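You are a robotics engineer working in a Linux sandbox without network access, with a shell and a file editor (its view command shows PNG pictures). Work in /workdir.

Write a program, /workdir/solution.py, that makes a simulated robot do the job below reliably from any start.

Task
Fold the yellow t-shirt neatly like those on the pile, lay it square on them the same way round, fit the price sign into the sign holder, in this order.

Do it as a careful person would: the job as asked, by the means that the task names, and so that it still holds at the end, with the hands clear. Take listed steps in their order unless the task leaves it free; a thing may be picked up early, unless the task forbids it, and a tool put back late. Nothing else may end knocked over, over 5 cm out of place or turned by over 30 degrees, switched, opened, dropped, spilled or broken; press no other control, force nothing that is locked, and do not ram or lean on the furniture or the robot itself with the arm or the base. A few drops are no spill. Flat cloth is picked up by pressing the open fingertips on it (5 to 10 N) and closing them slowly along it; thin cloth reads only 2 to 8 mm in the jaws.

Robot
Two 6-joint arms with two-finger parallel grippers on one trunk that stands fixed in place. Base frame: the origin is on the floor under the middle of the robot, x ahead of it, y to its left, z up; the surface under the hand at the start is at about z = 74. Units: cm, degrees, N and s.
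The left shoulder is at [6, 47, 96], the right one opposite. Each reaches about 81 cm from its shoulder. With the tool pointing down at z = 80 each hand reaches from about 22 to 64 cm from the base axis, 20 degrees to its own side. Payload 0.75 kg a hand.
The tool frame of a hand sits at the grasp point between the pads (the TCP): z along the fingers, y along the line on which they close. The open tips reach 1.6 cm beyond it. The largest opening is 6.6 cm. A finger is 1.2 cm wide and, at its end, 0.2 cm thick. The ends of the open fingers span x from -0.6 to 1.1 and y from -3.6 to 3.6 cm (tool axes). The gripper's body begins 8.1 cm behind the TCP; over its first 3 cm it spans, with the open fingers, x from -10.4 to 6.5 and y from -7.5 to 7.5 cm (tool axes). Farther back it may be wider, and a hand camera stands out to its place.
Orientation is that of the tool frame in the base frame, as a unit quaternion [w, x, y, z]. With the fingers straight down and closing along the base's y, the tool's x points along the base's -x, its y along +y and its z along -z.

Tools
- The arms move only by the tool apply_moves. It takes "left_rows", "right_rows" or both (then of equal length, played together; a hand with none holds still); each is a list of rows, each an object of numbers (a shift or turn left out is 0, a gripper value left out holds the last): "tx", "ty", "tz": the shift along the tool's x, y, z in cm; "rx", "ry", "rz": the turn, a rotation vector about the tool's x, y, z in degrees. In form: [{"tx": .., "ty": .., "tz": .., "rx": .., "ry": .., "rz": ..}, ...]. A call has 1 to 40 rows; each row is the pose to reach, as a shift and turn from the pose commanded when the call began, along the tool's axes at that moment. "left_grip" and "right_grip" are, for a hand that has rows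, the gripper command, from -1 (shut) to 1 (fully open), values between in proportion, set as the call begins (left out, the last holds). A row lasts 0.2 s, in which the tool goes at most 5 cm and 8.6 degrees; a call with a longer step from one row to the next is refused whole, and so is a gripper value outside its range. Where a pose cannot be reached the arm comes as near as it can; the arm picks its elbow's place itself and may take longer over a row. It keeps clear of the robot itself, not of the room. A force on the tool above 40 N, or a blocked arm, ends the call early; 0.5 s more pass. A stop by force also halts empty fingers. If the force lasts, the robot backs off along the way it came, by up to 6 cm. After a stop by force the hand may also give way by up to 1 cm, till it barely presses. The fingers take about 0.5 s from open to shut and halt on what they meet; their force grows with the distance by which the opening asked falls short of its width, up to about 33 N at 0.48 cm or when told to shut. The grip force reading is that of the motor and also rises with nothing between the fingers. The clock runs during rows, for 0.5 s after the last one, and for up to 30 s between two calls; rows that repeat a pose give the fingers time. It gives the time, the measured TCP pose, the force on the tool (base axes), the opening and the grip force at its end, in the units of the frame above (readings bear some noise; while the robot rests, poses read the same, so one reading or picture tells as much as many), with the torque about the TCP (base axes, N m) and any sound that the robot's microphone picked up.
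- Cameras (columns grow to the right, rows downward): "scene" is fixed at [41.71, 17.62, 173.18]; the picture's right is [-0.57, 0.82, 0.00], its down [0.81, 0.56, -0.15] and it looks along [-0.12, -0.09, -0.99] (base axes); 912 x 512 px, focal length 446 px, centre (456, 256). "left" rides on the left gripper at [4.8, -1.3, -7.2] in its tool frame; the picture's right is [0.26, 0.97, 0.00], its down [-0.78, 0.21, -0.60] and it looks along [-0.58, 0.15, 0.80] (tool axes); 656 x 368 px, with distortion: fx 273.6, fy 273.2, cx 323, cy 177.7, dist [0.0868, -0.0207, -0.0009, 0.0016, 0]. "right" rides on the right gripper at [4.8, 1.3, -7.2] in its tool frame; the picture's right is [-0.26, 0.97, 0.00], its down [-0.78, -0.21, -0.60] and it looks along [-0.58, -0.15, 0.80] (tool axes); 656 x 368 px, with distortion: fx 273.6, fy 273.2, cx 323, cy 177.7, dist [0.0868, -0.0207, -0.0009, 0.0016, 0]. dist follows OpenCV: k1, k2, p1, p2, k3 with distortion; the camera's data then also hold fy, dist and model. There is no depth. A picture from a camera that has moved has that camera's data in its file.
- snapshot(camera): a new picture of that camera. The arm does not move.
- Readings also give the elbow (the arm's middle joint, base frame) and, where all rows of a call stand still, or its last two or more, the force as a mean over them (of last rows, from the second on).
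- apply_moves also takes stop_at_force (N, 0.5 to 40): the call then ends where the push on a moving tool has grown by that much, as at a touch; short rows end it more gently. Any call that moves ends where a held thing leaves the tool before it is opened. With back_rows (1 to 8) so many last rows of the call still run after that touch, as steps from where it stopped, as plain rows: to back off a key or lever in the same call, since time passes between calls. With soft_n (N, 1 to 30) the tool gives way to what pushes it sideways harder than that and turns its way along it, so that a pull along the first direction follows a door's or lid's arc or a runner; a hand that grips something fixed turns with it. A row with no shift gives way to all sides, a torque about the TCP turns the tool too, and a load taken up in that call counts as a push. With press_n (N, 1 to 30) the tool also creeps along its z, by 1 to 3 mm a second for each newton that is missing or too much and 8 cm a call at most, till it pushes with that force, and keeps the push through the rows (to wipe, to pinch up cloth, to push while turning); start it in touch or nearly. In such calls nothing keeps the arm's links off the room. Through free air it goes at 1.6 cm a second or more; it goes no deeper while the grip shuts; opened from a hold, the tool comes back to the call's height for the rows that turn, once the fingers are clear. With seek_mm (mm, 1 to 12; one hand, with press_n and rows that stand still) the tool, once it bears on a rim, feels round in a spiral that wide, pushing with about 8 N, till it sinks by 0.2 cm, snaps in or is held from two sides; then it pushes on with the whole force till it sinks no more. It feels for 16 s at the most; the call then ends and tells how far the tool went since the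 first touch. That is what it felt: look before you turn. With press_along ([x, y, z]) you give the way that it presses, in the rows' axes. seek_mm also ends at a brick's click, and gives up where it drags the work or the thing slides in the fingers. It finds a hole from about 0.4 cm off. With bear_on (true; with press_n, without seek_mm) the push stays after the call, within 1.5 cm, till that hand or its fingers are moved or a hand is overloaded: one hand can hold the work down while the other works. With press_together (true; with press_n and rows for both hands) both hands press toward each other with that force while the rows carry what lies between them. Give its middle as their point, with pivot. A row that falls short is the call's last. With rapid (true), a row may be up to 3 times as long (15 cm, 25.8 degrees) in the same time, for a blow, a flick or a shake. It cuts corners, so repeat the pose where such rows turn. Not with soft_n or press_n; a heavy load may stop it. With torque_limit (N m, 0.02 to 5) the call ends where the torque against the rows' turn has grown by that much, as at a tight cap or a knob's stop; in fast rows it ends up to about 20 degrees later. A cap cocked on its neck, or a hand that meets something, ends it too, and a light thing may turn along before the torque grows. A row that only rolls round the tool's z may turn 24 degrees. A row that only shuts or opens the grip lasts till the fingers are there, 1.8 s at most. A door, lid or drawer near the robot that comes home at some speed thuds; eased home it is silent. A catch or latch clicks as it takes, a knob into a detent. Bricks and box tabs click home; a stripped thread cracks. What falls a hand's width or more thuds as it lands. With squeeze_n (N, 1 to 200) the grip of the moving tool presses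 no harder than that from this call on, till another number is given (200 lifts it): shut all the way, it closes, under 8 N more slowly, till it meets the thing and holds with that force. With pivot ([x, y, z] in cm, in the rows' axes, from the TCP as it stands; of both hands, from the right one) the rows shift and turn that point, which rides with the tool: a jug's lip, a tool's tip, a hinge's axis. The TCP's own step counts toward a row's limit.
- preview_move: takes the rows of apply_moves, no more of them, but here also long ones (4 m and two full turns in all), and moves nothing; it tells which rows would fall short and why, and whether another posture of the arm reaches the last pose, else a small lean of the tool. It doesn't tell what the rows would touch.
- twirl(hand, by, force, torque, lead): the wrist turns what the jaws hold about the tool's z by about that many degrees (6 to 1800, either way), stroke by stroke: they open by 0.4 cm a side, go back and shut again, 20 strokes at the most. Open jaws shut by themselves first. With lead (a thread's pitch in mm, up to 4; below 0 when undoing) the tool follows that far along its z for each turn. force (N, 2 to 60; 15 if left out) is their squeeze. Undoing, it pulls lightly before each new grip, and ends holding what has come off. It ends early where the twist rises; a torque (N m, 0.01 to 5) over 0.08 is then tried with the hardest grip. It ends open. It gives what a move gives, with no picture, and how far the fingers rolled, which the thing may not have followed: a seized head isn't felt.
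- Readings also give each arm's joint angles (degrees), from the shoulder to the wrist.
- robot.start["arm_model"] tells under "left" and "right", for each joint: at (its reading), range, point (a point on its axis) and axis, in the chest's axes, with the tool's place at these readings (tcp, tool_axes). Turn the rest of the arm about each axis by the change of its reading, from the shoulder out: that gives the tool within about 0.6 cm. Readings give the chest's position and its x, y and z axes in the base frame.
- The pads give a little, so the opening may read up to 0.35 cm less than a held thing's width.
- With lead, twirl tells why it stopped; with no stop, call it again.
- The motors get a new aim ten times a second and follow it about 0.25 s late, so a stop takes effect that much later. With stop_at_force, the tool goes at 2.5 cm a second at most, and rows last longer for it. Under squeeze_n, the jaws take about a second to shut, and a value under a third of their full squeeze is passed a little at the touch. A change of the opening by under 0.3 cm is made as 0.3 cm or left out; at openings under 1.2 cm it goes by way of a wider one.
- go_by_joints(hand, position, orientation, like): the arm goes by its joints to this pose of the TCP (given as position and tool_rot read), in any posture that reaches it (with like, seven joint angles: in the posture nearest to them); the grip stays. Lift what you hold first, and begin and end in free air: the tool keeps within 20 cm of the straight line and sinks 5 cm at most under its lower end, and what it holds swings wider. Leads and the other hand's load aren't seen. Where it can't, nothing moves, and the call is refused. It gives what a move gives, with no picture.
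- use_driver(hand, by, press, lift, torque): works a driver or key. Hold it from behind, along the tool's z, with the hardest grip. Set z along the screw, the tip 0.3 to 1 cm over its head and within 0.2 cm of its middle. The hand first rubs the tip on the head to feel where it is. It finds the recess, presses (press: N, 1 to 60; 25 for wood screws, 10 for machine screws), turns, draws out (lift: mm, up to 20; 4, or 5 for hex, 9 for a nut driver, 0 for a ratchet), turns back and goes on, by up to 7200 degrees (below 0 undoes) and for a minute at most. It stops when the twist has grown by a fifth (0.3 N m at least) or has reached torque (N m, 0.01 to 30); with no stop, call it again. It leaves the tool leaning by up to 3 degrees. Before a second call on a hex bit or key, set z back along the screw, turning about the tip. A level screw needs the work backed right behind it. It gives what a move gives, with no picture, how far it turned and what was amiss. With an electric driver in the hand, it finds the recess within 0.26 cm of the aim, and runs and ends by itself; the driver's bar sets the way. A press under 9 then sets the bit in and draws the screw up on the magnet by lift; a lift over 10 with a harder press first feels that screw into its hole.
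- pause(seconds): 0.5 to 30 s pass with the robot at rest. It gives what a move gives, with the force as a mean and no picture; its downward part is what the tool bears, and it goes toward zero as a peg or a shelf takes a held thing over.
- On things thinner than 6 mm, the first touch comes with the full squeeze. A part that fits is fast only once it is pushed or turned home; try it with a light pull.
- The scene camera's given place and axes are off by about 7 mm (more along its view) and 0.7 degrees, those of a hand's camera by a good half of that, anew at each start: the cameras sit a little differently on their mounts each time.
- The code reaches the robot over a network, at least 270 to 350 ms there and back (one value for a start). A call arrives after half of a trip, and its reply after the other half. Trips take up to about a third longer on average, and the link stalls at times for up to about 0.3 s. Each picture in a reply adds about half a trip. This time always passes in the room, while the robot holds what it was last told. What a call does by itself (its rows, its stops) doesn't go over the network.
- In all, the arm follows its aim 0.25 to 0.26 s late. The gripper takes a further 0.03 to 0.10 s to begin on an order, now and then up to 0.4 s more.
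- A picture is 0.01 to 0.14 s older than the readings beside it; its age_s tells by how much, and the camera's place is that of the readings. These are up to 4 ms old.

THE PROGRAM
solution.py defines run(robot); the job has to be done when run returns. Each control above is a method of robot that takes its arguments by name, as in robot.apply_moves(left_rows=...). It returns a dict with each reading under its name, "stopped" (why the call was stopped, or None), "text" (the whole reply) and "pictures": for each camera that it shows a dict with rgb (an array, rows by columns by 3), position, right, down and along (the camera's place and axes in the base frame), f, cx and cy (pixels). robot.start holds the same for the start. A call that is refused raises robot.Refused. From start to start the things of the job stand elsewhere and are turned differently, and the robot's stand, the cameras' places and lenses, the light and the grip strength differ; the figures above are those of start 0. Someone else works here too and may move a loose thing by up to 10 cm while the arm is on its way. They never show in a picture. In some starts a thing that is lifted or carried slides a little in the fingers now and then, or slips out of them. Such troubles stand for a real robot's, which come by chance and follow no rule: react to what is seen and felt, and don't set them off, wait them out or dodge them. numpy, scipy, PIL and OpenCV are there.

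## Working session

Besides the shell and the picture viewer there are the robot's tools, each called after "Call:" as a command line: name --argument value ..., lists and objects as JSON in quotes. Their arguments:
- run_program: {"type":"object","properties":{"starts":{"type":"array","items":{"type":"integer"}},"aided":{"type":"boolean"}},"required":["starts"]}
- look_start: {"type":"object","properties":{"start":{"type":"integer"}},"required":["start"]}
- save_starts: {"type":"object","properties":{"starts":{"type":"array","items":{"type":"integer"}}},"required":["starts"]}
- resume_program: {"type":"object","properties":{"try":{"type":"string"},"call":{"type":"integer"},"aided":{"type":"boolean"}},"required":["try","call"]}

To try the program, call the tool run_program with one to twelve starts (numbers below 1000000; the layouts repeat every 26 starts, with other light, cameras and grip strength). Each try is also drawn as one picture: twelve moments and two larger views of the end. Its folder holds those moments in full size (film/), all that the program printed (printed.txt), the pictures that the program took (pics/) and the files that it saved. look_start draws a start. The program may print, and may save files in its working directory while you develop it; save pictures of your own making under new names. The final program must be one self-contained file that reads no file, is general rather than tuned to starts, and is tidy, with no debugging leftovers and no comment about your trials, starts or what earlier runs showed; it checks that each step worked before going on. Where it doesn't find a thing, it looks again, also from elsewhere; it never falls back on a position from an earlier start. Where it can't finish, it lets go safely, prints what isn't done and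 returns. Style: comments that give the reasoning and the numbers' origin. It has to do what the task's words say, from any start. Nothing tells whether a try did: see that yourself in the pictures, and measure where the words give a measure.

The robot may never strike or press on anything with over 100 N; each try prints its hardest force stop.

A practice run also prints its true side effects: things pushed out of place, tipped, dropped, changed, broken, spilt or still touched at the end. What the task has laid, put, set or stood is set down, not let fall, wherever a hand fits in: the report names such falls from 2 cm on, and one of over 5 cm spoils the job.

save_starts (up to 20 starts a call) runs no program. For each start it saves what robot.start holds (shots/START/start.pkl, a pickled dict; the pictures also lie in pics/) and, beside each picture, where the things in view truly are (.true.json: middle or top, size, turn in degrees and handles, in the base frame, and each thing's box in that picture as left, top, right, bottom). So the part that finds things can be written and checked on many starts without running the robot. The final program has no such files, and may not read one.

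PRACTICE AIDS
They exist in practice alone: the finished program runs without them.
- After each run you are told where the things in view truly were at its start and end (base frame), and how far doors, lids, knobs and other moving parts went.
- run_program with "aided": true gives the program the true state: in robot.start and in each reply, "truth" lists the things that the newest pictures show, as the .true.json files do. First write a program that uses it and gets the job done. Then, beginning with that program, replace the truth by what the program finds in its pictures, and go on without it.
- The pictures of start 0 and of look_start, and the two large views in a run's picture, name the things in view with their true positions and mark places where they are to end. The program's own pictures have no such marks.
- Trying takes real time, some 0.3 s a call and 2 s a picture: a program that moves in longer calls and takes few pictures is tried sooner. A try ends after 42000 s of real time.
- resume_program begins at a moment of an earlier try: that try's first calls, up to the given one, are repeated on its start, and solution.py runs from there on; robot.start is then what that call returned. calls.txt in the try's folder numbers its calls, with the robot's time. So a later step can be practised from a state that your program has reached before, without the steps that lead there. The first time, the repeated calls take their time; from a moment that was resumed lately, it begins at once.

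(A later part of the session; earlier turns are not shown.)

```bash
cd /workdir && cat solution.py | sed -n 1,420p
```

```text
"""Fold the yellow t-shirt, lay it on the pile, then fit the price sign into its holder.

Units are cm, degrees and N, in the base frame. A "heading" is an angle about the vertical,
0 being straight ahead.
"""
import copy
from typing import NamedTuple

import cv2
import numpy as np
from scipy import ndimage
from scipy.optimize import least_squares, minimize
from scipy.spatial.transform import Rotation as Rot

TABLE = 74.0
HANDS = ("left", "right")
SHOULDER = {"left": np.array([6.0, 47.0, 96.0]), "right": np.array([6.0, -47.0, 96.0])}
UP = np.array([0.0, 0.0, 1.0])
TIP = 1.6                       # the fingertips' reach beyond the TCP

# Sizes of the things, as measured on them.
PILE_LONG, PILE_WIDE, PILE_TOP = 22.9, 18.9, 78.2
STACK_TOP = 81.5                # with the folded shirt on it
SIGN_WIDE, SIGN_THICK, SIGN_HIGH = 5.0, 1.2, 5.0
HOLDER_LONG, HOLDER_WIDE, HOLDER_TOP = 8.1, 4.3, 76.0
SLOT_FLOOR = 74.6
MAY_STAY = (3.6, 22.0)          # a pile moved and turned by less is safely within 5 cm and 30 degrees

# The shirt is doubled across first, on the pile. Both long folds then come from one move: it hangs
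# from its right crease and is laid on the pile again with a turn of direction at the left crease.
HALF = 22.2                     # from the hem to the pinches that leave the hem level with the shoulders
NECK = 21.8                     # from the cross fold to the neck then
SEAM = 13.8                     # from the middle to the pinches at the side seams
SLEEVE = 22.3                   # from the middle to the pinches at the sleeves' ends
SPREAD_FROM = (-1.0, -2.5)      # the hands' line, about the hem: it lands that much ahead and to the left
CREASE = 7.8                    # from the middle to the long folds, which bulge by 1.7 cm more
NEAR_PINCH, FAR_PINCH = 2.0, 19.7   # from the cross fold to the left and the right hand's pinch
TRAIL = 25.5                    # the doubled shirt is laid over this way, so that it trails flat
DOUBLED = (-11.2, CREASE - 4.5)  # its fold's middle on the pile: both pinches have the pile under them


class Trouble(Exception):
    """A step did not work; the message says what was seen or felt."""


# ---------------------------------------------------------------- geometry

def vec(*values):
    return np.array(values, float)


def at(point, z):
    """The point moved to height z."""
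    return vec(point[0], point[1], z)


def unit(v):
    return v / np.linalg.norm(v)


def way(heading):
    angle = np.radians(heading)
    return np.stack([np.cos(angle), np.sin(angle), 0 * angle], -1)


def heading_of(v):
    return np.degrees(np.arctan2(v[..., 1], v[..., 0]))


def wrap(angle):
    return (angle + 180) % 360 - 180


def nearest_turn(angle, target, period=180):
    """The angle, plus whole periods, that is nearest to the target."""
    return angle + period * round((target - angle) / period)


def ramp(x, zero, one):
    return np.clip((x - zero) / (one - zero), 0, 1)


def combinations(*ranges):
    return np.stack(np.meshgrid(*ranges, indexing="ij"), -1).reshape(-1, len(ranges)).astype(float)


class Place:
    """A point on the table with a heading: the frame in which a flat thing is described."""

    def __init__(self, origin, heading):
        self.origin, self.heading = at(origin, 0), float(heading)
        self.ahead, self.left = way(heading), way(heading + 90)

    def __call__(self, ahead, left=0.0, z=0.0):
        return self.origin + self.ahead * ahead + self.left * left + UP * z

    def to_base(self, points):
        return self.origin + points @ np.array([self.ahead, self.left, UP])

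    def to_own(self, points):
        return (points - self.origin) @ np.array([self.ahead, self.left, UP]).T

    def gap(self, other):
        """How far another place is from this one, and by how much it is turned."""
        return np.linalg.norm(other.origin - self.origin), abs(wrap(other.heading - self.heading))

    def near(self, other, cm, degrees):
        return bool(np.all(np.array(self.gap(other)) <= (cm, degrees)))

    def outside(self, points, long, wide):
        """How far points lie outside a rectangle about the origin; negative within it."""
        own = np.abs(self.to_own(points))
        return np.maximum(own[..., 0] - long / 2, own[..., 1] - wide / 2)


# ---------------------------------------------------------------- arms

UPPER_ARM, FOREARM, HAND = 30.59, 30.0, 20.0      # from the robot's arm model


def aim(heading, tilt=0.0):
    """The tool pointing down, then tipped toward the heading; its jaws close level, across it."""
    z = way(heading) * np.sin(np.radians(tilt)) - UP * np.cos(np.radians(tilt))
    y = way(heading + 90)
    return Rot.from_matrix(np.stack([np.cross(y, z), y, z], 1))


def bearing(hand, point):
    return heading_of(point - SHOULDER[hand])


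def distance(hand, points):
    return np.linalg.norm((points - SHOULDER[hand])[..., :2], axis=-1)


def reach(z, tilt=None):
    """How far from its shoulder a hand gets at height z, with that tilt or else with the best.

    The shoulder's stop leaves the elbow 30.23 out and at z = 100.65 at the lowest.
    """
    if tilt is None:
        return 30.23 + np.sqrt(np.maximum((FOREARM + HAND) ** 2 - (z - 100.65) ** 2, 0))
    t = np.radians(tilt)
    return 30.23 + HAND * np.sin(t) + np.sqrt(np.maximum(FOREARM ** 2 - (z + HAND * np.cos(t) - 100.65) ** 2, 0))


def forearm(hand, point, turn):
    """For a pose of the tool: the reach to spare (cm) and the direction of the forearm."""
    wrist = point - HAND * turn.apply(UP) - SHOULDER[hand]
    out, span = np.hypot(*wrist[:2]), np.linalg.norm(wrist)
    rise = np.arctan2(wrist[2], out)
    straight = UPPER_ARM + FOREARM
    spare = straight - span if rise > np.radians(8.75) else FOREARM - np.hypot(out - 30.23, wrist[2] - 4.65)
    span = min(span, straight - 0.01)
    rise += np.arccos((UPPER_ARM ** 2 + span ** 2 - FOREARM ** 2) / (2 * UPPER_ARM * span))
    return spare, unit(wrist - UPPER_ARM * (unit(at(wrist, 0)) * np.cos(rise) + UP * np.sin(rise)))


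def posture(hand, point, turn):
    """The reach to spare (cm) and the bend of the wrist (degrees, below 0 if bent upward)."""
    spare, direction = forearm(hand, point, turn)
    along = turn.apply(UP)
    bend = np.degrees(np.arccos(np.clip(direction @ along, -1, 1)))
    return spare, np.copysign(bend, np.cross(direction, along) @ way(bearing(hand, point) + 90))


def swung(pose, pivot, axis, angle):
    turn = Rot.from_rotvec(axis * angle, degrees=True)
    return pivot + turn.apply(pose[0] - pivot), turn * pose[1]


def rolled(hand, pose, angle):
    """The pose after a turn of the forearm about its length."""
    return swung(pose, pose[0] - HAND * pose[1].apply(UP), forearm(hand, *pose)[1], angle)


def true_pose(hand, read, errors):
    """Where a tool is that is read at a pose, given the errors (waist, forearm, x, y) of its arm."""
    point, turn = swung(rolled(hand, read, errors[1]), SHOULDER[hand], UP, errors[0])
    return point + at(errors[2:], 0), turn


def read_pose(hand, true, errors):
    return rolled(hand, swung((true[0] - at(errors[2:], 0), true[1]), SHOULDER[hand], UP, -errors[0]), -errors[1])


def leaned(hand, point, turn, spare=1.2, wish=0.0):
    """The pose, with the tool tipped away from the shoulder enough to reach the point, and on
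    to the lean wished for, as long as the wrist stays bent: a straight one may roll the forearm over."""
    axis = way(bearing(hand, point) - 90)
    for lean in np.arange(0, 125, 1.5):
        option = Rot.from_rotvec(axis * lean, degrees=True) * turn
        room, bend = posture(hand, point, option)
        if bend < 15 or (bend < 114 and room >= spare and lean >= wish):     # the wrist's stop is at 126
            break
    return point, option


def radial(hand, point, tilt=0.0, twist=0.0):
    """The easiest pose at a point: the tool in the arm's own plane, twisted about its length."""
    return leaned(hand, point, aim(bearing(hand, point) + twist), wish=tilt)


def carrying(hand, point, tilt=0.0, twist=0.0):
    """A pose for carrying cloth, aimed higher by the sag of the arm: 2 cm when it is stretched."""
    out = distance(hand, point)
    point = point + UP * 2 * ramp(out, 50, 78)
    point = point - way(bearing(hand, point)) * max(out - reach(point[2]) + 1, 0)
    return radial(hand, point, tilt, np.clip(twist, -110, 110))


def touching(point, heading, tilt):
    """The pose in which both fingertips rest on a surface at that point."""
    turn = aim(heading, tilt)
    return point - TIP * turn.apply(UP) + UP * 0.5 * np.sin(np.radians(tilt)), turn


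def level(hand, point, heading, least=0.0):
    """Heading and tilt for fingertips resting at a point, as near as can be to the heading wished
    for or its opposite. Beyond 50 degrees of tilt the hand's camera would touch the surface."""
    outward, options = bearing(hand, point), []
    for heading in np.linspace(nearest_turn(heading, outward), outward, 9):
        for tilt in np.arange(least, 48, 2.5):
            spare, bend = posture(hand, *touching(point, heading, tilt))
            if spare >= 1 and abs(bend) > 12:
                return heading, tilt
            options.append((spare, heading, tilt))
    return max(options)[1:]


def between(hand, a, b, share):
    """A pose on the way from a to b. Lean and twist are blended as seen from the arm's plane,
    for a nearly straight wrist that has to lean sideways makes the forearm roll over."""
    def parts(point, turn):
        own = Rot.from_euler("z", -bearing(hand, point), degrees=True) * turn * aim(0).inv()
        x, y, z = own.apply(UP)
        lean = vec(-y, x, 0) * np.arccos(np.clip(z, -1, 1)) / max(np.hypot(x, y), 1e-9)
        return lean + UP * (Rot.from_rotvec(lean).inv() * own).as_rotvec()[2]

    point = a[0] + (b[0] - a[0]) * share
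    mixed = parts(*a) * (1 - share) + parts(*b) * share
    return point, (Rot.from_euler("z", bearing(hand, point), degrees=True) * Rot.from_rotvec(at(mixed, 0))
                   * Rot.from_rotvec(UP * mixed[2]) * aim(0))


class Arms:
    """Moves the hands through poses (point, rotation) given in the base frame."""

    def __init__(self, robot):
        self.robot, self.reply = robot, robot.start
        self.errors = {hand: np.zeros(4) for hand in HANDS}
        self.aimed = {hand: self.pose(hand) for hand in HANDS}

    def reading(self, hand):
        w, x, y, z = self.reply[hand + "_tool_rot"]
        return np.array(self.reply[hand + "_position"], float), Rot.from_quat([x, y, z, w])

    def pose(self, hand):
        return true_pose(hand, self.reading(hand), self.errors[hand])

    def told(self, hand, pose):
        return read_pose(hand, pose, self.errors[hand])

    def set_errors(self, hand, errors):
        self.aimed[hand] = true_pose(hand, self.told(hand, self.aimed[hand]), errors)
        self.errors[hand] = errors

    def tip(self, hand):
        point, turn = self.pose(hand)
        return point + TIP * turn.apply(UP)

    def lag(self, hand):
        """Where the hand is, less where it is told to be: the soft joints trail and sag."""
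        return self.pose(hand)[0] - self.aimed[hand][0]

    def opening(self, hand):
        return self.reply[hand + "_opening"]

    def play(self, rows, jaws=None, **options):
        """One row for each pose, jaws being openings in cm. True if all rows ran to their end."""
        for first in range(0, len(next(iter(rows.values()))), 40):
            call = {hand + "_grip": float(np.clip(width / 3.3 - 1, -1, 1)) for hand, width in (jaws or {}).items()}
            for hand, poses in rows.items():
                origin, axes = self.told(hand, self.aimed[hand])
                steps = [[*axes.inv().apply(point - origin), *(axes.inv() * turn).as_rotvec(degrees=True)]
                         for point, turn in (self.told(hand, pose) for pose in poses[first:first + 40])]
                call[hand + "_rows"] = [dict(zip(("tx", "ty", "tz", "rx", "ry", "rz"), np.round(step, 3).tolist()))
                                        for step in steps]
            self.reply = self.robot.apply_moves(**call, **options)
            cut = bool(self.reply["stopped"]) or "out of reach" in self.reply["text"]
            for hand, poses in rows.items():
                self.aimed[hand] = poses[first:first + 40][-1]
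            for hand in rows:
                if cut or "press_n" in options or "soft_n" in options:
                    self.aimed[hand] = self.pose(hand)
            if cut:
                return False
        return True

    def cut_up(self, routes, step, keep_in_reach):
        rows = {hand: [] for hand in routes}
        last = dict(self.aimed)
        for goals in zip(*routes.values()):
            goals = dict(zip(routes, goals))
            # A row may turn by 8.6 degrees at most.
            count = max(max(np.linalg.norm(point - last[hand][0]) / step,
                            np.degrees((last[hand][1].inv() * turn).magnitude()) / 7.5)
                        for hand, (point, turn) in goals.items())
            count = max(1, int(np.ceil(count - 1e-6)))
            for hand, goal in goals.items():
                for i in range(1, count):
                    pose = between(hand, last[hand], goal, i / count)
                    short = keep_in_reach and posture(hand, *pose)[0] < 0.8
                    rows[hand].append(leaned(hand, *pose, spare=0.8) if short else pose)
                rows[hand].append(goal)
            last.update(goals)
        return rows

    def move(self, routes, jaws=None, step=4.5, hold=0, stops=0, **options):
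        """Take each hand along its list of poses, in rows of that step, then hold for some rows.

        A call ends at a row that falls short, so the rest is sent again. After a stop that is
        done only so many times, at half the speed.
        """
        routes = self.cut_up(routes, step, True)
        for attempt in range(5):
            rows = self.cut_up(routes, step, False)
            if self.play({hand: poses + poses[-1:] * hold for hand, poses in rows.items()}, jaws, **options):
                return True
            misses = sum(np.linalg.norm([point - self.pose(hand)[0] for point, _ in poses], axis=1)
                         for hand, poses in routes.items())
            rest = misses.argmin() + 2
            if self.reply["stopped"]:
                stops, step = stops - 1, step / 2
            if stops < 0 or rest >= len(misses):
                break
            routes = {hand: poses[rest:] for hand, poses in routes.items()}
            for hand, poses in routes.items():
                if attempt and f"{hand} hand out of reach" in self.reply["text"] and poses[0][0][2] > 87:
                    self.jump(hand, poses[0])
        return False

    def go(self, hand, *poses, jaws=None, **options):
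        return self.move({hand: poses}, None if jaws is None else {hand: jaws}, **options)

    def settle(self, hand, pose, tries=3, **options):
        """Go to a pose, then aim past it by as much as the hand trails."""
        self.go(hand, pose, **options)
        for _ in range(tries):
            miss = pose[0] - self.pose(hand)[0]
            if np.linalg.norm(miss) < 0.15:
                break
            self.go(hand, (self.aimed[hand][0] + 0.8 * miss, pose[1]), hold=1)

    def touch_down(self, poses, jaws):
        """Bring the open fingertips from above to where they just touch, at these poses."""
        self.move({hand: [leaned(hand, point + UP * height, turn, 0.6) for height in (7, 2.4)]
                   for hand, (point, turn) in poses.items()}, jaws)
        self.move({hand: [(point - at(self.lag(hand), -0.3), turn)] for hand, (point, turn) in poses.items()}, step=0.8)

    def lift(self, hands, height, **options):
        return self.move({hand: [leaned(hand, self.aimed[hand][0] + UP * height, self.aimed[hand][1])] for hand in hands}, **options)

    def set_jaws(self, jaws, **options):
        return self.play({hand: [self.aimed[hand]] for hand in jaws}, jaws, **options)

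    def pressing(self, hand, force):
        """The options for a call that presses straight down."""
        return {"press_n": force, "press_along": self.aimed[hand][1].inv().apply(-UP).tolist()}

    def press(self, hand, force):
        """Press straight down, till the hand sinks no more."""
        for _ in range(3):
            before = self.pose(hand)[0][2]
            self.play({hand: [self.aimed[hand]] * 5}, **self.pressing(hand, force))
            if before - self.pose(hand)[0][2] < 0.9:
                return

    def jump(self, hand, pose):
        """Go by the joints, elbow up and forearm unrolled; this also frees a locked, straight arm."""
        point, turn = self.told(hand, pose)
        x, y, z, w = turn.as_quat().tolist()
        waist = bearing(hand, pose[0]) * (1 if hand == "right" else -1)
        try:
            self.reply = self.robot.go_by_joints(hand=hand, position=point.tolist(), orientation=[w, x, y, z],
                                                 like=[float(waist), 0, 0, 90, 0, float(posture(hand, *pose)[1]), 0])
        except self.robot.Refused:
            self.play(self.cut_up(self.cut_up({hand: [pose]}, 4.5, True), 4.5, False))
            return
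        self.aimed[hand] = self.pose(hand) if self.reply["stopped"] else pose

    def park(self, hands=HANDS):
        """Lift the hands and swing them out to the sides, out of the scene camera's view."""
        lifts = {hand: [leaned(hand, at(self.aimed[hand][0], max(self.aimed[hand][0][2], 96)), self.aimed[hand][1])]
                 for hand in hands if self.pose(hand)[0][2] < 95}
        if lifts:
            self.move(lifts)
        for hand in hands:
            pose = radial(hand, SHOULDER[hand] + way(30 if hand == "left" else -30) * 30 + UP * 14)
            if np.linalg.norm(self.pose(hand)[0] - pose[0]) > 5:
                self.jump(hand, pose)


# ---------------------------------------------------------------- pictures

class Camera:
    """The camera of a picture, shifted and turned from where the picture says it is."""

    def __init__(self, picture, shift=np.zeros(3), turn=Rot.identity()):
        self.position = np.array(picture["position"], float) + shift
        self.axes = turn.apply([picture["right"], picture["down"], picture["along"]])
        self.focal = vec(picture["f"], picture.get("fy", picture["f"]))
        self.centre = vec(picture["cx"], picture["cy"])
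        self.dist = picture.get("dist")

    def project(self, points):
        own = (points - self.position) @ self.axes.T
        xy = own[..., :2] / np.maximum(own[..., 2:], 1e-3)
        if self.dist is not None:
            k1, k2, p1, p2, k3 = self.dist
```

```bash
cd /workdir && cat solution.py | sed -n 420,880p
```

```text
            k1, k2, p1, p2, k3 = self.dist
            x, y = xy[..., 0], xy[..., 1]
            r2 = np.minimum(x * x + y * y, 3.0)       # the model folds back beyond the picture
            radial = 1 + k1 * r2 + k2 * r2 ** 2 + k3 * r2 ** 3
            xy = np.stack([x * radial + 2 * p1 * x * y + p2 * (r2 + 2 * x * x),
                           y * radial + p1 * (r2 + 2 * y * y) + 2 * p2 * x * y], -1)
        return xy * self.focal + self.centre


class View(Camera):
    """A picture, sorted into the colours of the job."""

    def __init__(self, picture, shift=np.zeros(3), turn=Rot.identity()):
        super().__init__(picture, shift, turn)
        # Colour ratios are taken relative to the green table's, which cancels the camera's
        # colour cast and most of the shadows.
        rgb = cv2.GaussianBlur(picture["rgb"].astype(np.float32), (0, 0), 0.7)
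        r, g, b = np.moveaxis(np.log(rgb + 4), -1, 0)
        ratios = np.stack([r - g, b - g, g], -1)
        greenish = (r - g < -0.1) & (b - g < -0.05) & (rgb[..., 1] > 50)
        table_colour = np.median(ratios[greenish], axis=0) if greenish.mean() > 0.02 else vec(-0.19, -0.25, 4.8)
        red, blue, light = np.moveaxis(ratios - table_colour, -1, 0).astype(np.float32)
        # Clusters as (red, blue): table (0, 0), cloth (0.4, -0.4), holder (0.7, -0.05), sign and
        # robot (0.3, 0.2), the print's mountain (0.1, 0.6) and sun (1.05, -0.15).
        neutral = ramp(blue + 0.5 * red, 0.08, 0.26) * ramp(red, 0.60, 0.45) * ramp(blue - red, 0.45, 0.30)
        self.maps = {
            "table": ramp(red, 0.26, 0.10) * ramp(red, -0.26, -0.16) * ramp(blue, 0.20, 0.10),
            "cloth": ramp(red, 0.12, 0.30) * ramp(blue + 1.3 * np.maximum(red - 0.42, 0), -0.05, -0.25),
            "holder": ramp(red, 0.25, 0.55) * ramp(blue, -0.32, -0.20) * ramp(light, -0.05, -0.25),
            "grey": neutral * ramp(light, 0.25, 0.05),
            "sign": ramp(red, 0.06, 0.24) * ramp(red, 0.60, 0.45) * ramp(blue, -0.15, -0.02) * ramp(light, -0.1, -0.4),
            "mountain": ramp(blue, 0.35, 0.50) * ramp(light, -1.0, -0.8),
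            "sun": ramp(red, 0.75, 0.90) * ramp(light, -0.65, -0.50),
            "light": light,
        }

    def sample(self, colour, points):
        """How much the picture shows of a colour at these points; NaN where they are out of view."""
        uv = self.project(points)
        return ndimage.map_coordinates(self.maps[colour], [uv[..., 1], uv[..., 0]], order=1, cval=np.nan)

    def sees(self, points):
        return ~np.isnan(self.sample("table", points))


class Chart:
    """A grid over the ground that the arms can reach, to see pictures as from straight above."""
    STEP = 0.25
    POINTS = np.stack(np.meshgrid(np.arange(15, 95, STEP), np.arange(-50, 75, STEP), 0.0, indexing="ij"), -1)[:, :, 0]

    @classmethod
    def of(cls, view, colour, z):
        return view.sample(colour, cls.POINTS + UP * z)

    @classmethod
    def cells(cls, points):
        cells = np.round((points - cls.POINTS[0, 0])[..., :2] / cls.STEP).astype(np.int32)
        return np.clip(cells, 0, np.array(cls.POINTS.shape[:2], np.int32) - 1)

    @classmethod
    def read(cls, chart, points):
        return chart[tuple(np.moveaxis(cls.cells(points), -1, 0))]

    @classmethod
    def blobs(cls, mask, least):
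        """The connected parts of at least that area (cm2), each as its points, largest first."""
        labels, count = ndimage.label(mask)
        sizes = np.bincount(labels.ravel(), minlength=count + 1) * cls.STEP ** 2
        return [cls.POINTS[labels == k] for k in np.argsort(-sizes) if k and sizes[k] >= least]


class Outline:
    """The edge of an upright prism, to be matched against the edge of a colour in a picture.

    corners run counter-clockwise in the thing's own frame. A side that faces the camera ends in
    the picture at the thing's foot, any other at its top.
    """

    def __init__(self, colour, corners, foot, top, closed=True, spacing=0.5):
        corners = np.array(corners, float)
        points, normals = [], []
        for a, b in list(zip(corners, np.roll(corners, -1, 0)))[:None if closed else -1]:
            count = max(1, round(np.linalg.norm(b - a) / spacing))
            points += [[*(a + (b - a) * (i + 0.5) / count), 0] for i in range(count)]
            normals += [unit(vec(b[1] - a[1], a[0] - b[0], 0))] * count
        self.colour, self.foot, self.top = colour, foot, top
        self.corners, self.points, self.normals = np.pad(corners, ((0, 0), (0, 1))), np.array(points), np.array(normals)

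    def edge(self, view, place):
        """Points along the edge as the camera sees it, and the outward directions there."""
        points = place.to_base(self.points)
        normals = place.to_base(self.normals) - place.origin
        points[:, 2] = np.where(np.sum((view.position - points) * normals, -1) > 0, self.foot, self.top)
        return points, normals

    def contrast(self, view, place, band):
        """Per edge point, the colour's share just inside minus just outside; NaN if unseen."""
        points, normals = self.edge(view, place)
        steps = np.array([-1, -0.6, -0.2, 0.2, 0.6, 1])[:, None, None] * band
        shares = view.sample(self.colour, points + normals * steps)
        return shares[:3].mean(0) - shares[3:].mean(0)

    def match(self, view, place, band):
        """The share of the edge that is in view, and its mean contrast there."""
        contrast = self.contrast(view, place, band)
        seen = ~np.isnan(contrast)
        return seen.mean(), contrast[seen].mean() if seen.any() else 0.0


class Block(Outline):
    """The outline of a small box, whose upright edges are a large part of what is seen."""

    def edge(self, view, place):
        rays = np.vstack([place.to_base(self.corners + UP * z) for z in (self.foot, self.top)]) - view.position
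        level = view.position + rays * (self.top - view.position[2]) / rays[:, 2:]
        hull = level[cv2.convexHull(level[:, :2].astype(np.float32), returnPoints=False).ravel()]
        sides = np.roll(hull, -1, 0) - hull
        lengths = np.linalg.norm(sides, axis=1)
        along = (np.arange(len(self.points)) + 0.5) / len(self.points) * lengths.sum()
        side = np.searchsorted(np.cumsum(lengths), along)
        ahead = sides[side] / lengths[side, None]
        return hull[side] + ahead * (along - (np.cumsum(lengths) - lengths)[side])[:, None], np.cross(ahead, UP)


def descend(cost, start, steps):
    start = np.array(start, float)
    simplex = np.vstack([start, start + np.diag(steps)])
    return minimize(cost, start, method="Nelder-Mead",
                    options={"initial_simplex": simplex, "xatol": 0.01, "fatol": 0.01})


def fit(view, outlines, guesses, bands):
    """The place, near one of the guesses, where the outlines match best; bands narrow in turn."""
    def cost(x, band):
        return -sum(np.nansum(outline.contrast(view, Place(x, x[2]), band)) for outline in outlines)

    size = np.linalg.norm(outlines[0].points, axis=1).mean()
    found = sorted(([*guess.origin[:2], guess.heading] for guess in guesses), key=lambda x: cost(x, bands[0]))[:4]
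    for band in bands:
        fits = [descend(lambda x: cost(x, band), x, [band, band, np.degrees(band / size)]) for x in found]
        found = [min(fits, key=lambda result: result.fun).x]
    return Place(found[0], found[0][2])


def box(long, wide):
    return [(-long / 2, -wide / 2), (long / 2, -wide / 2), (long / 2, wide / 2), (-long / 2, wide / 2)]


def mirrored(right_half):
    return right_half + [(ahead, -left) for ahead, left in right_half[::-1]]


def print_outlines(neck, z):
    """The sun and the blue mountain on the chest, for a shirt with its neck points that far ahead."""
    sun = [(neck - 12 + 1.5 * np.cos(a), -2.35 + 1.5 * np.sin(a)) for a in np.arange(12) * np.pi / 6]
    mountain = [(neck - 17.2, 0.3), (neck - 15.3, -0.6), (neck - 13, 1.0), (neck - 13, 2.4), (neck - 17.2, 5.2)]
    return [Outline("sun", sun, z, z), Outline("mountain", mountain, z, z)]


# A folded shirt from above, about the middle of its box, collar ahead.
FOLDED = mirrored([(-11, -4), (-10.3, -8.4), (0, -8.9), (8.8, -9), (9.6, -6.9), (11, -5.1), (9.9, -2)])
PILE_LOOK = [Outline("cloth", FOLDED, TABLE + 1, PILE_TOP - 0.3), *print_outlines(11, PILE_TOP)]
PACKET_LOOK = print_outlines(11, STACK_TOP)
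# The spread shirt's lower half, about the middle of its hem.
FLAT_LOOK = [Outline("cloth", [(20, 15.5), (0, 15.5), (0, -15.5), (20, -15.5)], TABLE, TABLE + 0.4, closed=False)]
# The print of the doubled shirt on the pile, about the middle of its fold.
DOUBLED_LOOK = print_outlines(NECK, PILE_TOP + 1)
HOLDER_LOOK = [Block("holder", box(HOLDER_LONG, HOLDER_WIDE), TABLE + 0.5, HOLDER_TOP, spacing=0.25)]
# The lower half of the standing sign mirrors the table's green.
SIGN_LOOK = [Block("sign", box(SIGN_WIDE, SIGN_THICK), TABLE + SIGN_HIGH / 2, TABLE + SIGN_HIGH, spacing=0.2)]
SEATED_SIGN_LOOK = [Block("sign", box(SIGN_WIDE, SIGN_THICK), SLOT_FLOOR + SIGN_HIGH - 1, SLOT_FLOOR + SIGN_HIGH, spacing=0.2)]
FALLEN_SIGN_LOOK = [Block("sign", box(SIGN_WIDE, SIGN_HIGH), TABLE + SIGN_THICK / 2, TABLE + SIGN_THICK, spacing=0.3)]


def fingertip_offset(view, empty, tip, along):
    """Where a picture shows the shut fingers' tip, less where it is read; None if it is hidden.

    The fingers are the grey wedge that the picture without hands doesn't show.
    """
    ray = tip - view.position
    place = Place(tip, heading_of(along - ray * along[2] / ray[2]))
    steps = np.arange(-6, 6, 0.1)
    own = np.stack(np.meshgrid(steps, steps, tip[2], indexing="ij"), -1)[:, :, 0]
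    points = place.to_base(own)
    labels, count = ndimage.label(ndimage.binary_opening(view.sample("grey", points) - empty.sample("grey", points) > 0.4))
    if not count:
        return None
    wedge = own[labels == np.bincount(labels.ravel())[1:].argmax() + 1]
    back = wedge[:, 0].max() - wedge[:, 0]
    end = wedge[back < 0.25].mean(0)
    # The wedge widens by 0.9 cm for each cm; the gripper's body, if it hides the tip, is blunt.
    widths = [np.ptp(wedge[back < depth, 1]) for depth in (0.55, 1.55)]
    if widths[0] > 1.3 or not 0.8 < widths[1] < 3 or not view.sees(place(end[0] + 1, end[1], tip[2])[None])[0]:
        return None
    return place(end[0] + 0.3, end[1]) - place.origin


def fit_errors(picture, sightings):
    """The errors of the scene camera (shift, turn) and of both arms, from sightings of fingertips.

    A sighting is (hand, pose as read, the tip's pixel). An arm's waist and forearm are read
    wrongly by angles that cancel at the tip when the tool points down, 64 cm from the waist's
    axis and 20 cm from the forearm's; with a straight wrist the tip is up to 3 cm off.
    """
    def misfit(x):
        camera = Camera(picture, x[:3], Rot.from_rotvec(x[3:6], degrees=True))
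        errors = dict(zip(HANDS, x[6:].reshape(2, 4)))
        terms = [x[:6] / vec(0.6, 0.6, 1.0, 0.6, 0.6, 0.6)]
        for waist, roll, dx, dy in errors.values():
            terms.append([waist / 1.3, (roll + 3.2 * waist) / 0.6, dx / 0.3, dy / 0.3])
        for hand, read, pixel in sightings:
            point, turn = true_pose(hand, read, errors[hand])
            tip = point + TIP * turn.apply(UP)
            off = (camera.project(tip) - pixel) / camera.focal * (camera.position - tip)[2] / 0.15
            terms.append(off / (1 + off @ off / 9) ** 0.25)       # a stray sighting counts less
        return np.concatenate(terms)

    x = least_squares(misfit, np.zeros(14)).x
    return (x[:3], Rot.from_rotvec(x[3:6], degrees=True)), dict(zip(HANDS, x[6:].reshape(2, 4)))


# ---------------------------------------------------------------- finding things

def table_top(view, z=TABLE):
    """The part of the chart at height z that has the table behind it."""
    green = Chart.blobs(Chart.of(view, "table", z) > 0.5, 30)
    mask = np.zeros(Chart.POINTS.shape[:2], np.uint8)
    if green:
        cells = Chart.cells(np.vstack([part for part in green if len(part) > len(green[0]) / 8]))
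        cv2.fillConvexPoly(mask, cv2.convexHull(cells[:, ::-1].copy()), 1)
    return mask > 0


def best_small_thing(view, looks, blobs, band):
    """Fit each look to each blob. Gives the place that stands out best, or None."""
    found = []
    for blob in blobs:
        for look in looks:
            place = fit(view, look, [Place(blob.mean(0), heading) for heading in range(0, 180, 15)], (2 * band, band))
            seen, contrast = look[0].match(view, place, 2 * band)
            points, normals = look[0].edge(view, place)
            on_table = np.nanmean(view.sample("table", points + normals)) if seen else 0
            if seen > 0.7 and contrast > 0.48 and on_table > 0.4:
                found.append((contrast + 0.3 * on_table, len(found), place))
    return max(found)[2] if found else None


def find_holder(view):
    brown = ndimage.binary_opening(Chart.of(view, "holder", HOLDER_TOP) > 0.5) & table_top(view, HOLDER_TOP)
    brown &= distance("right", Chart.POINTS) < 85
    blobs = [blob for blob in Chart.blobs(brown, 8) if len(blob) * Chart.STEP ** 2 < 70]
    found = best_small_thing(view, [HOLDER_LOOK], blobs, 0.4)
    return found and Place(found.origin, nearest_turn(found.heading, 90))


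def fit_closely(view, near, *looks):
    """A small thing near that place in a hand camera's picture: its place and the look that fits
    it best, or twice None. Its size there tells how far behind its given place the camera is."""
    found = []
    for look in looks:
        turns = range(-30, 46, 15) if look is FALLEN_SIGN_LOOK else [0]
        guesses = [Place(near(ahead, left), near.heading + turn)
                   for ahead, left, turn in combinations(range(-2, 3), np.arange(-2, 2.1, 0.5), turns)]
        for back in np.arange(-1, 3.1, 0.5):
            moved = copy.copy(view)
            moved.position = view.position - back * view.axes[2]
            place = fit(moved, look, guesses, (0.6, 0.3, 0.15))
            seen, contrast = look[0].match(moved, place, 0.3)
            if seen > 0.5 and contrast > 0.28:
                found.append((contrast, len(found), place, look))
    return max(found)[2:] if found else (None, None)


def top_edge(view, lying):
    """The fallen sign's place, headed to its top edge: its pale text lies nearer to that."""
    own = combinations(*[np.arange(-2.1, 2.11, 0.05)] * 2, [TABLE + SIGN_THICK])
    light = np.nan_to_num(view.sample("light", lying.to_base(own)), nan=-9)
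    text = own[light > (np.median(light) + np.percentile(light, 98)) / 2].mean(0)
    return Place(lying.origin, lying.heading + nearest_turn(0, heading_of(text), 90))


def find_sign(view, holder):
    """The place of the sign, standing or fallen; None if it isn't seen."""
    dark = (Chart.of(view, "sign", TABLE + 4) > 0.5) & ndimage.binary_erosion(table_top(view, TABLE + 4), iterations=2)
    dark &= (holder.outside(Chart.POINTS, HOLDER_LONG, HOLDER_WIDE) > 0) & (distance("right", Chart.POINTS) < 85)
    blobs = [blob for blob in Chart.blobs(ndimage.binary_opening(dark), 2.5) if len(blob) * Chart.STEP ** 2 < 45]
    found = best_small_thing(view, [SIGN_LOOK, FALLEN_SIGN_LOOK], blobs, 0.35)
    return found and Place(found.origin, nearest_turn(found.heading, holder.heading))


def find_pile(view, near=None):
    """The pile's place, collar ahead: anywhere, or within 12 cm of where it was."""
    cloth = ndimage.binary_fill_holes(Chart.of(view, "cloth", PILE_TOP) > 0.5)
    spots = Chart.POINTS[::8, ::8][ndimage.binary_dilation(cloth, iterations=16)[::8, ::8]]
    headings = range(-180, 180, 12) if near is None else near.heading + np.arange(-36, 37, 12)
    suns = [blob.mean(0) for blob in Chart.blobs(Chart.of(view, "sun", PILE_TOP) > 0.5, 2) if len(blob) < 300]
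    guesses = [Place(sun + way(heading) + 2.35 * way(heading + 90), heading) for sun in suns for heading in headings]
    guesses += [Place(spot, heading) for spot in spots for heading in headings if abs(wrap(heading)) < 50]
    guesses = [guess for guess in guesses if near is None or np.linalg.norm(guess.origin - near.origin) < 12]
    if not guesses:
        return None
    place = fit(view, PILE_LOOK, guesses, (2, 1, 0.5))
    seen, contrast = PILE_LOOK[0].match(view, place, 1)
    return place if seen > 0.3 and contrast > 0.4 else None


class Likeness:
    """How the pile with the shirt on it looked at a known place, to find it again after a push."""
    POINTS = combinations(np.arange(-15, 15.1, 0.5), np.arange(-13, 13.1, 0.5), [STACK_TOP - 0.5])

    def __init__(self, view, place):
        self.colours = self.read(view, place)

    def read(self, view, place):
        return np.array([view.sample(colour, place.to_base(self.POINTS)) for colour in ("cloth", "sun", "mountain")])

    def misfit(self, view, x):
        errors = np.sum((self.read(view, Place(x, x[2])) - self.colours) ** 2 * vec(1, 3, 3)[:, None], 0)
        return 1.0 if np.isnan(errors).mean() > 0.65 else np.nanmean(errors)

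    def find(self, view, near):
        guesses = ([*guess.origin[:2], guess.heading] for guess in around(near, 12, 18))
        best = min((descend(lambda x: self.misfit(view, x), x, (1, 1, 4))
                    for x in sorted(guesses, key=lambda x: self.misfit(view, x))[:4]), key=lambda result: result.fun)
        return Place(best.x, best.x[2]) if best.fun < 0.12 else None


def around(place, spread, turn):
    """Places within that many cm and degrees of a place."""
    steps = np.arange(-spread, spread + 0.1, 2)
    return [Place(place(ahead, left), place.heading + angle)
            for ahead in steps for left in steps for angle in np.arange(-turn, turn + 0.1, 6)]


def loose_cloth(view, pile):
    """The points of the table that the loose shirt covers in the picture, or None."""
    cloth = ndimage.binary_opening(ndimage.binary_fill_holes(Chart.of(view, "cloth", TABLE) > 0.5), iterations=2)
    hidden = np.zeros(cloth.shape, np.uint8)
    corners = np.pad(box(PILE_LONG + 2, PILE_WIDE + 2), ((0, 0), (0, 1)))
    rays = np.vstack([pile.to_base(corners + UP * z) for z in (TABLE, PILE_TOP)]) - view.position
    shadow = view.position + rays * (TABLE - view.position[2]) / rays[:, 2:]
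    cv2.fillConvexPoly(hidden, cv2.convexHull(Chart.cells(shadow)[:, ::-1].copy()), 1)
    blobs = Chart.blobs(cloth & (hidden == 0) & table_top(view), 25)
    return blobs[0] if blobs else None


def sleeve_ends(cloth, skew=0.0):
    """The right and the left sleeve's end: the two points of the cloth that lie farthest apart.

    With a skew, the right one is the outermost in a direction turned by that angle.
    """
    hull = cloth[cv2.convexHull(cloth[:, :2].astype(np.float32), returnPoints=False).ravel()]
    gaps = np.linalg.norm(hull[:, None] - hull, axis=-1)
    right, left = sorted(hull[list(np.unravel_index(gaps.argmax(), gaps.shape))], key=lambda end: end[1])
    return hull[(hull @ way(heading_of(right - left) + skew)).argmax()], left


def whole_in_view(view, cloth):
    return all(view.sees(cloth + way(heading) * 1.5 + UP * TABLE).all() for heading in (0, 90, 180, 270))


def blob_near(view, colour, z, point, radius):
    """The largest patch of a colour whose middle is near a point, or None."""
    blobs = Chart.blobs(Chart.of(view, colour, z) > 0.5, 2)
    return next((blob for blob in blobs if np.linalg.norm(blob.mean(0) - at(point, 0)) < radius), None)


def find_flat(view, guess):
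    """The middle of the line for the cross fold, if the shirt lies spread out about there."""
    hem = fit(view, FLAT_LOOK, around(Place(guess(-HALF), guess.heading), 8, 18), (2, 1, 0.5))
    seen, contrast = FLAT_LOOK[0].match(view, hem, 1)
    mountain = blob_near(view, "mountain", TABLE + 1, hem(27, 2.5), 7)
    covered = 1 - np.mean(view.sample("table", hem.to_base(combinations((8, 16, 24, 27), range(-10, 11, 5), [TABLE]))) > 0.5)
    if seen < 0.5 or contrast < 0.4 or covered < 0.9:
        return None
    if mountain is None:
        # The shoulders, which were not held up, may lie flopped over the print. A shirt that is
        # rolled up hides it too, but is short and lies askew.
        line = Place(hem(HALF), hem.heading)
        return line if guess.to_own(line.origin)[0] < 5.5 and guess.gap(line)[1] < 14 else None
    # The mountain's foot is 25.5 cm from the hem, unless the hem is tucked under.
    tucked = 25.5 - np.percentile(hem.to_own(mountain)[:, 0], 5)
    return Place(hem(HALF - tucked * (tucked > 1.5)), hem.heading)


def find_doubled(view, guess):
    """The middle of the fold, if the shirt lies doubled about there."""
    chest = fit(view, DOUBLED_LOOK, around(guess, 4, 12), (2, 1, 0.5))
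    # The fold lies about half as askew as the print.
    heading = guess.heading + 0.6 * (chest.heading - guess.heading)
    fold = Place(chest(NECK - 14) - way(heading) * (NECK - 14), heading)
    seen, contrast = DOUBLED_LOOK[1].match(view, chest, 1)
    return fold if seen > 0.5 and contrast > 0.3 and guess.gap(fold)[0] < 4 else None


def packet_is_neat(view, pile):
    """Whether the print is on top as on the pile, and no cloth juts out beyond the pile's box."""
    chest = fit(view, PACKET_LOOK, around(pile, 4, 12), (2, 1, 0.5))
    seen, contrast = PACKET_LOOK[1].match(view, chest, 1)
    cloth = blob_near(view, "cloth", PILE_TOP + 1, pile.origin, 10)
    if cloth is None or seen < 0.5 or contrast < 0.25:
        return False
    juts = np.percentile(pile.outside(cloth, PILE_LONG, PILE_WIDE), 99.7)
    return pile.near(chest, 3.5, 15) and abs(pile.to_own(chest.origin)[1]) < 2.5 and juts < 2.5


# ---------------------------------------------------------------- planning

RUN_UP = 2.8                    # a push starts this far from the pile, clear of the shirt's edge


def offsets(heading, aheads, lefts):
    """Offsets in a thing's frame as an array that can be added to many origins at once."""
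    points = [way(heading) * ahead + way(heading + 90) * left for ahead in aheads for left in lefts]
    return np.reshape(points, (len(points), -1, 3))


def rotated(points, headings):
    return way(headings) * points[..., :1] + way(headings + 90) * points[..., 1:2]


def follow(pile, contacts, shifts, inertia):
    """The pile's origins and headings at five stages, as a point of it is moved by each shift.

    Moved off its middle it swings round; inertia (cm2) tells how little, as measured.
    """
    headings, stages = np.full(len(shifts), pile.heading), []
    for share in np.linspace(0.2, 1, 5):
        levers = rotated(contacts, headings)
        headings = headings + np.degrees(np.cross(levers, shifts / 5)[:, 2] / (inertia + np.sum(levers ** 2, 1)))
        stages.append((pile.to_base(contacts) + shifts * share - rotated(contacts, headings), headings))
    return stages


class Stroke(NamedTuple):
    """A straight move of one hand that takes the pile along, to that place."""
    hand: str
    start: np.ndarray
    shift: np.ndarray
    heading: float
    pile: Place


class Room:
    """The table and what stands on it: tells where the shirt can be laid and pinched."""
    GRID = np.stack(np.meshgrid(np.arange(20.0, 72), np.arange(-25.0, 52), 0.0, indexing="ij"), -1).reshape(-1, 3)

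    def __init__(self, view, holder, sign, pile):
        self.holder, self.sign, self.pile = holder, sign, pile
        table = table_top(view)
        self.edge = Chart.POINTS[table][:, 0].min()
        self.unseen = ~view.sees(Chart.POINTS + UP * TABLE)
        self.off_table = ~table & ~self.unseen
        cloth = ndimage.binary_dilation(ndimage.binary_fill_holes(Chart.of(view, "cloth", TABLE) > 0.5), iterations=8)
        clutter = table & ~cloth & (Chart.of(view, "table", TABLE) < 0.3) & (self.to_pile(Chart.POINTS) > 2)
        clutter &= (self.to_holder(Chart.POINTS) > 3) & (self.to_sign(Chart.POINTS) > 4)
        clutter = ndimage.binary_opening(clutter, iterations=5)
        self.gaps = ndimage.distance_transform_edt(~clutter) * Chart.STEP if clutter.any() else np.full(table.shape, 99.0)

    def with_things(self, **places):
        room = copy.copy(self)
```

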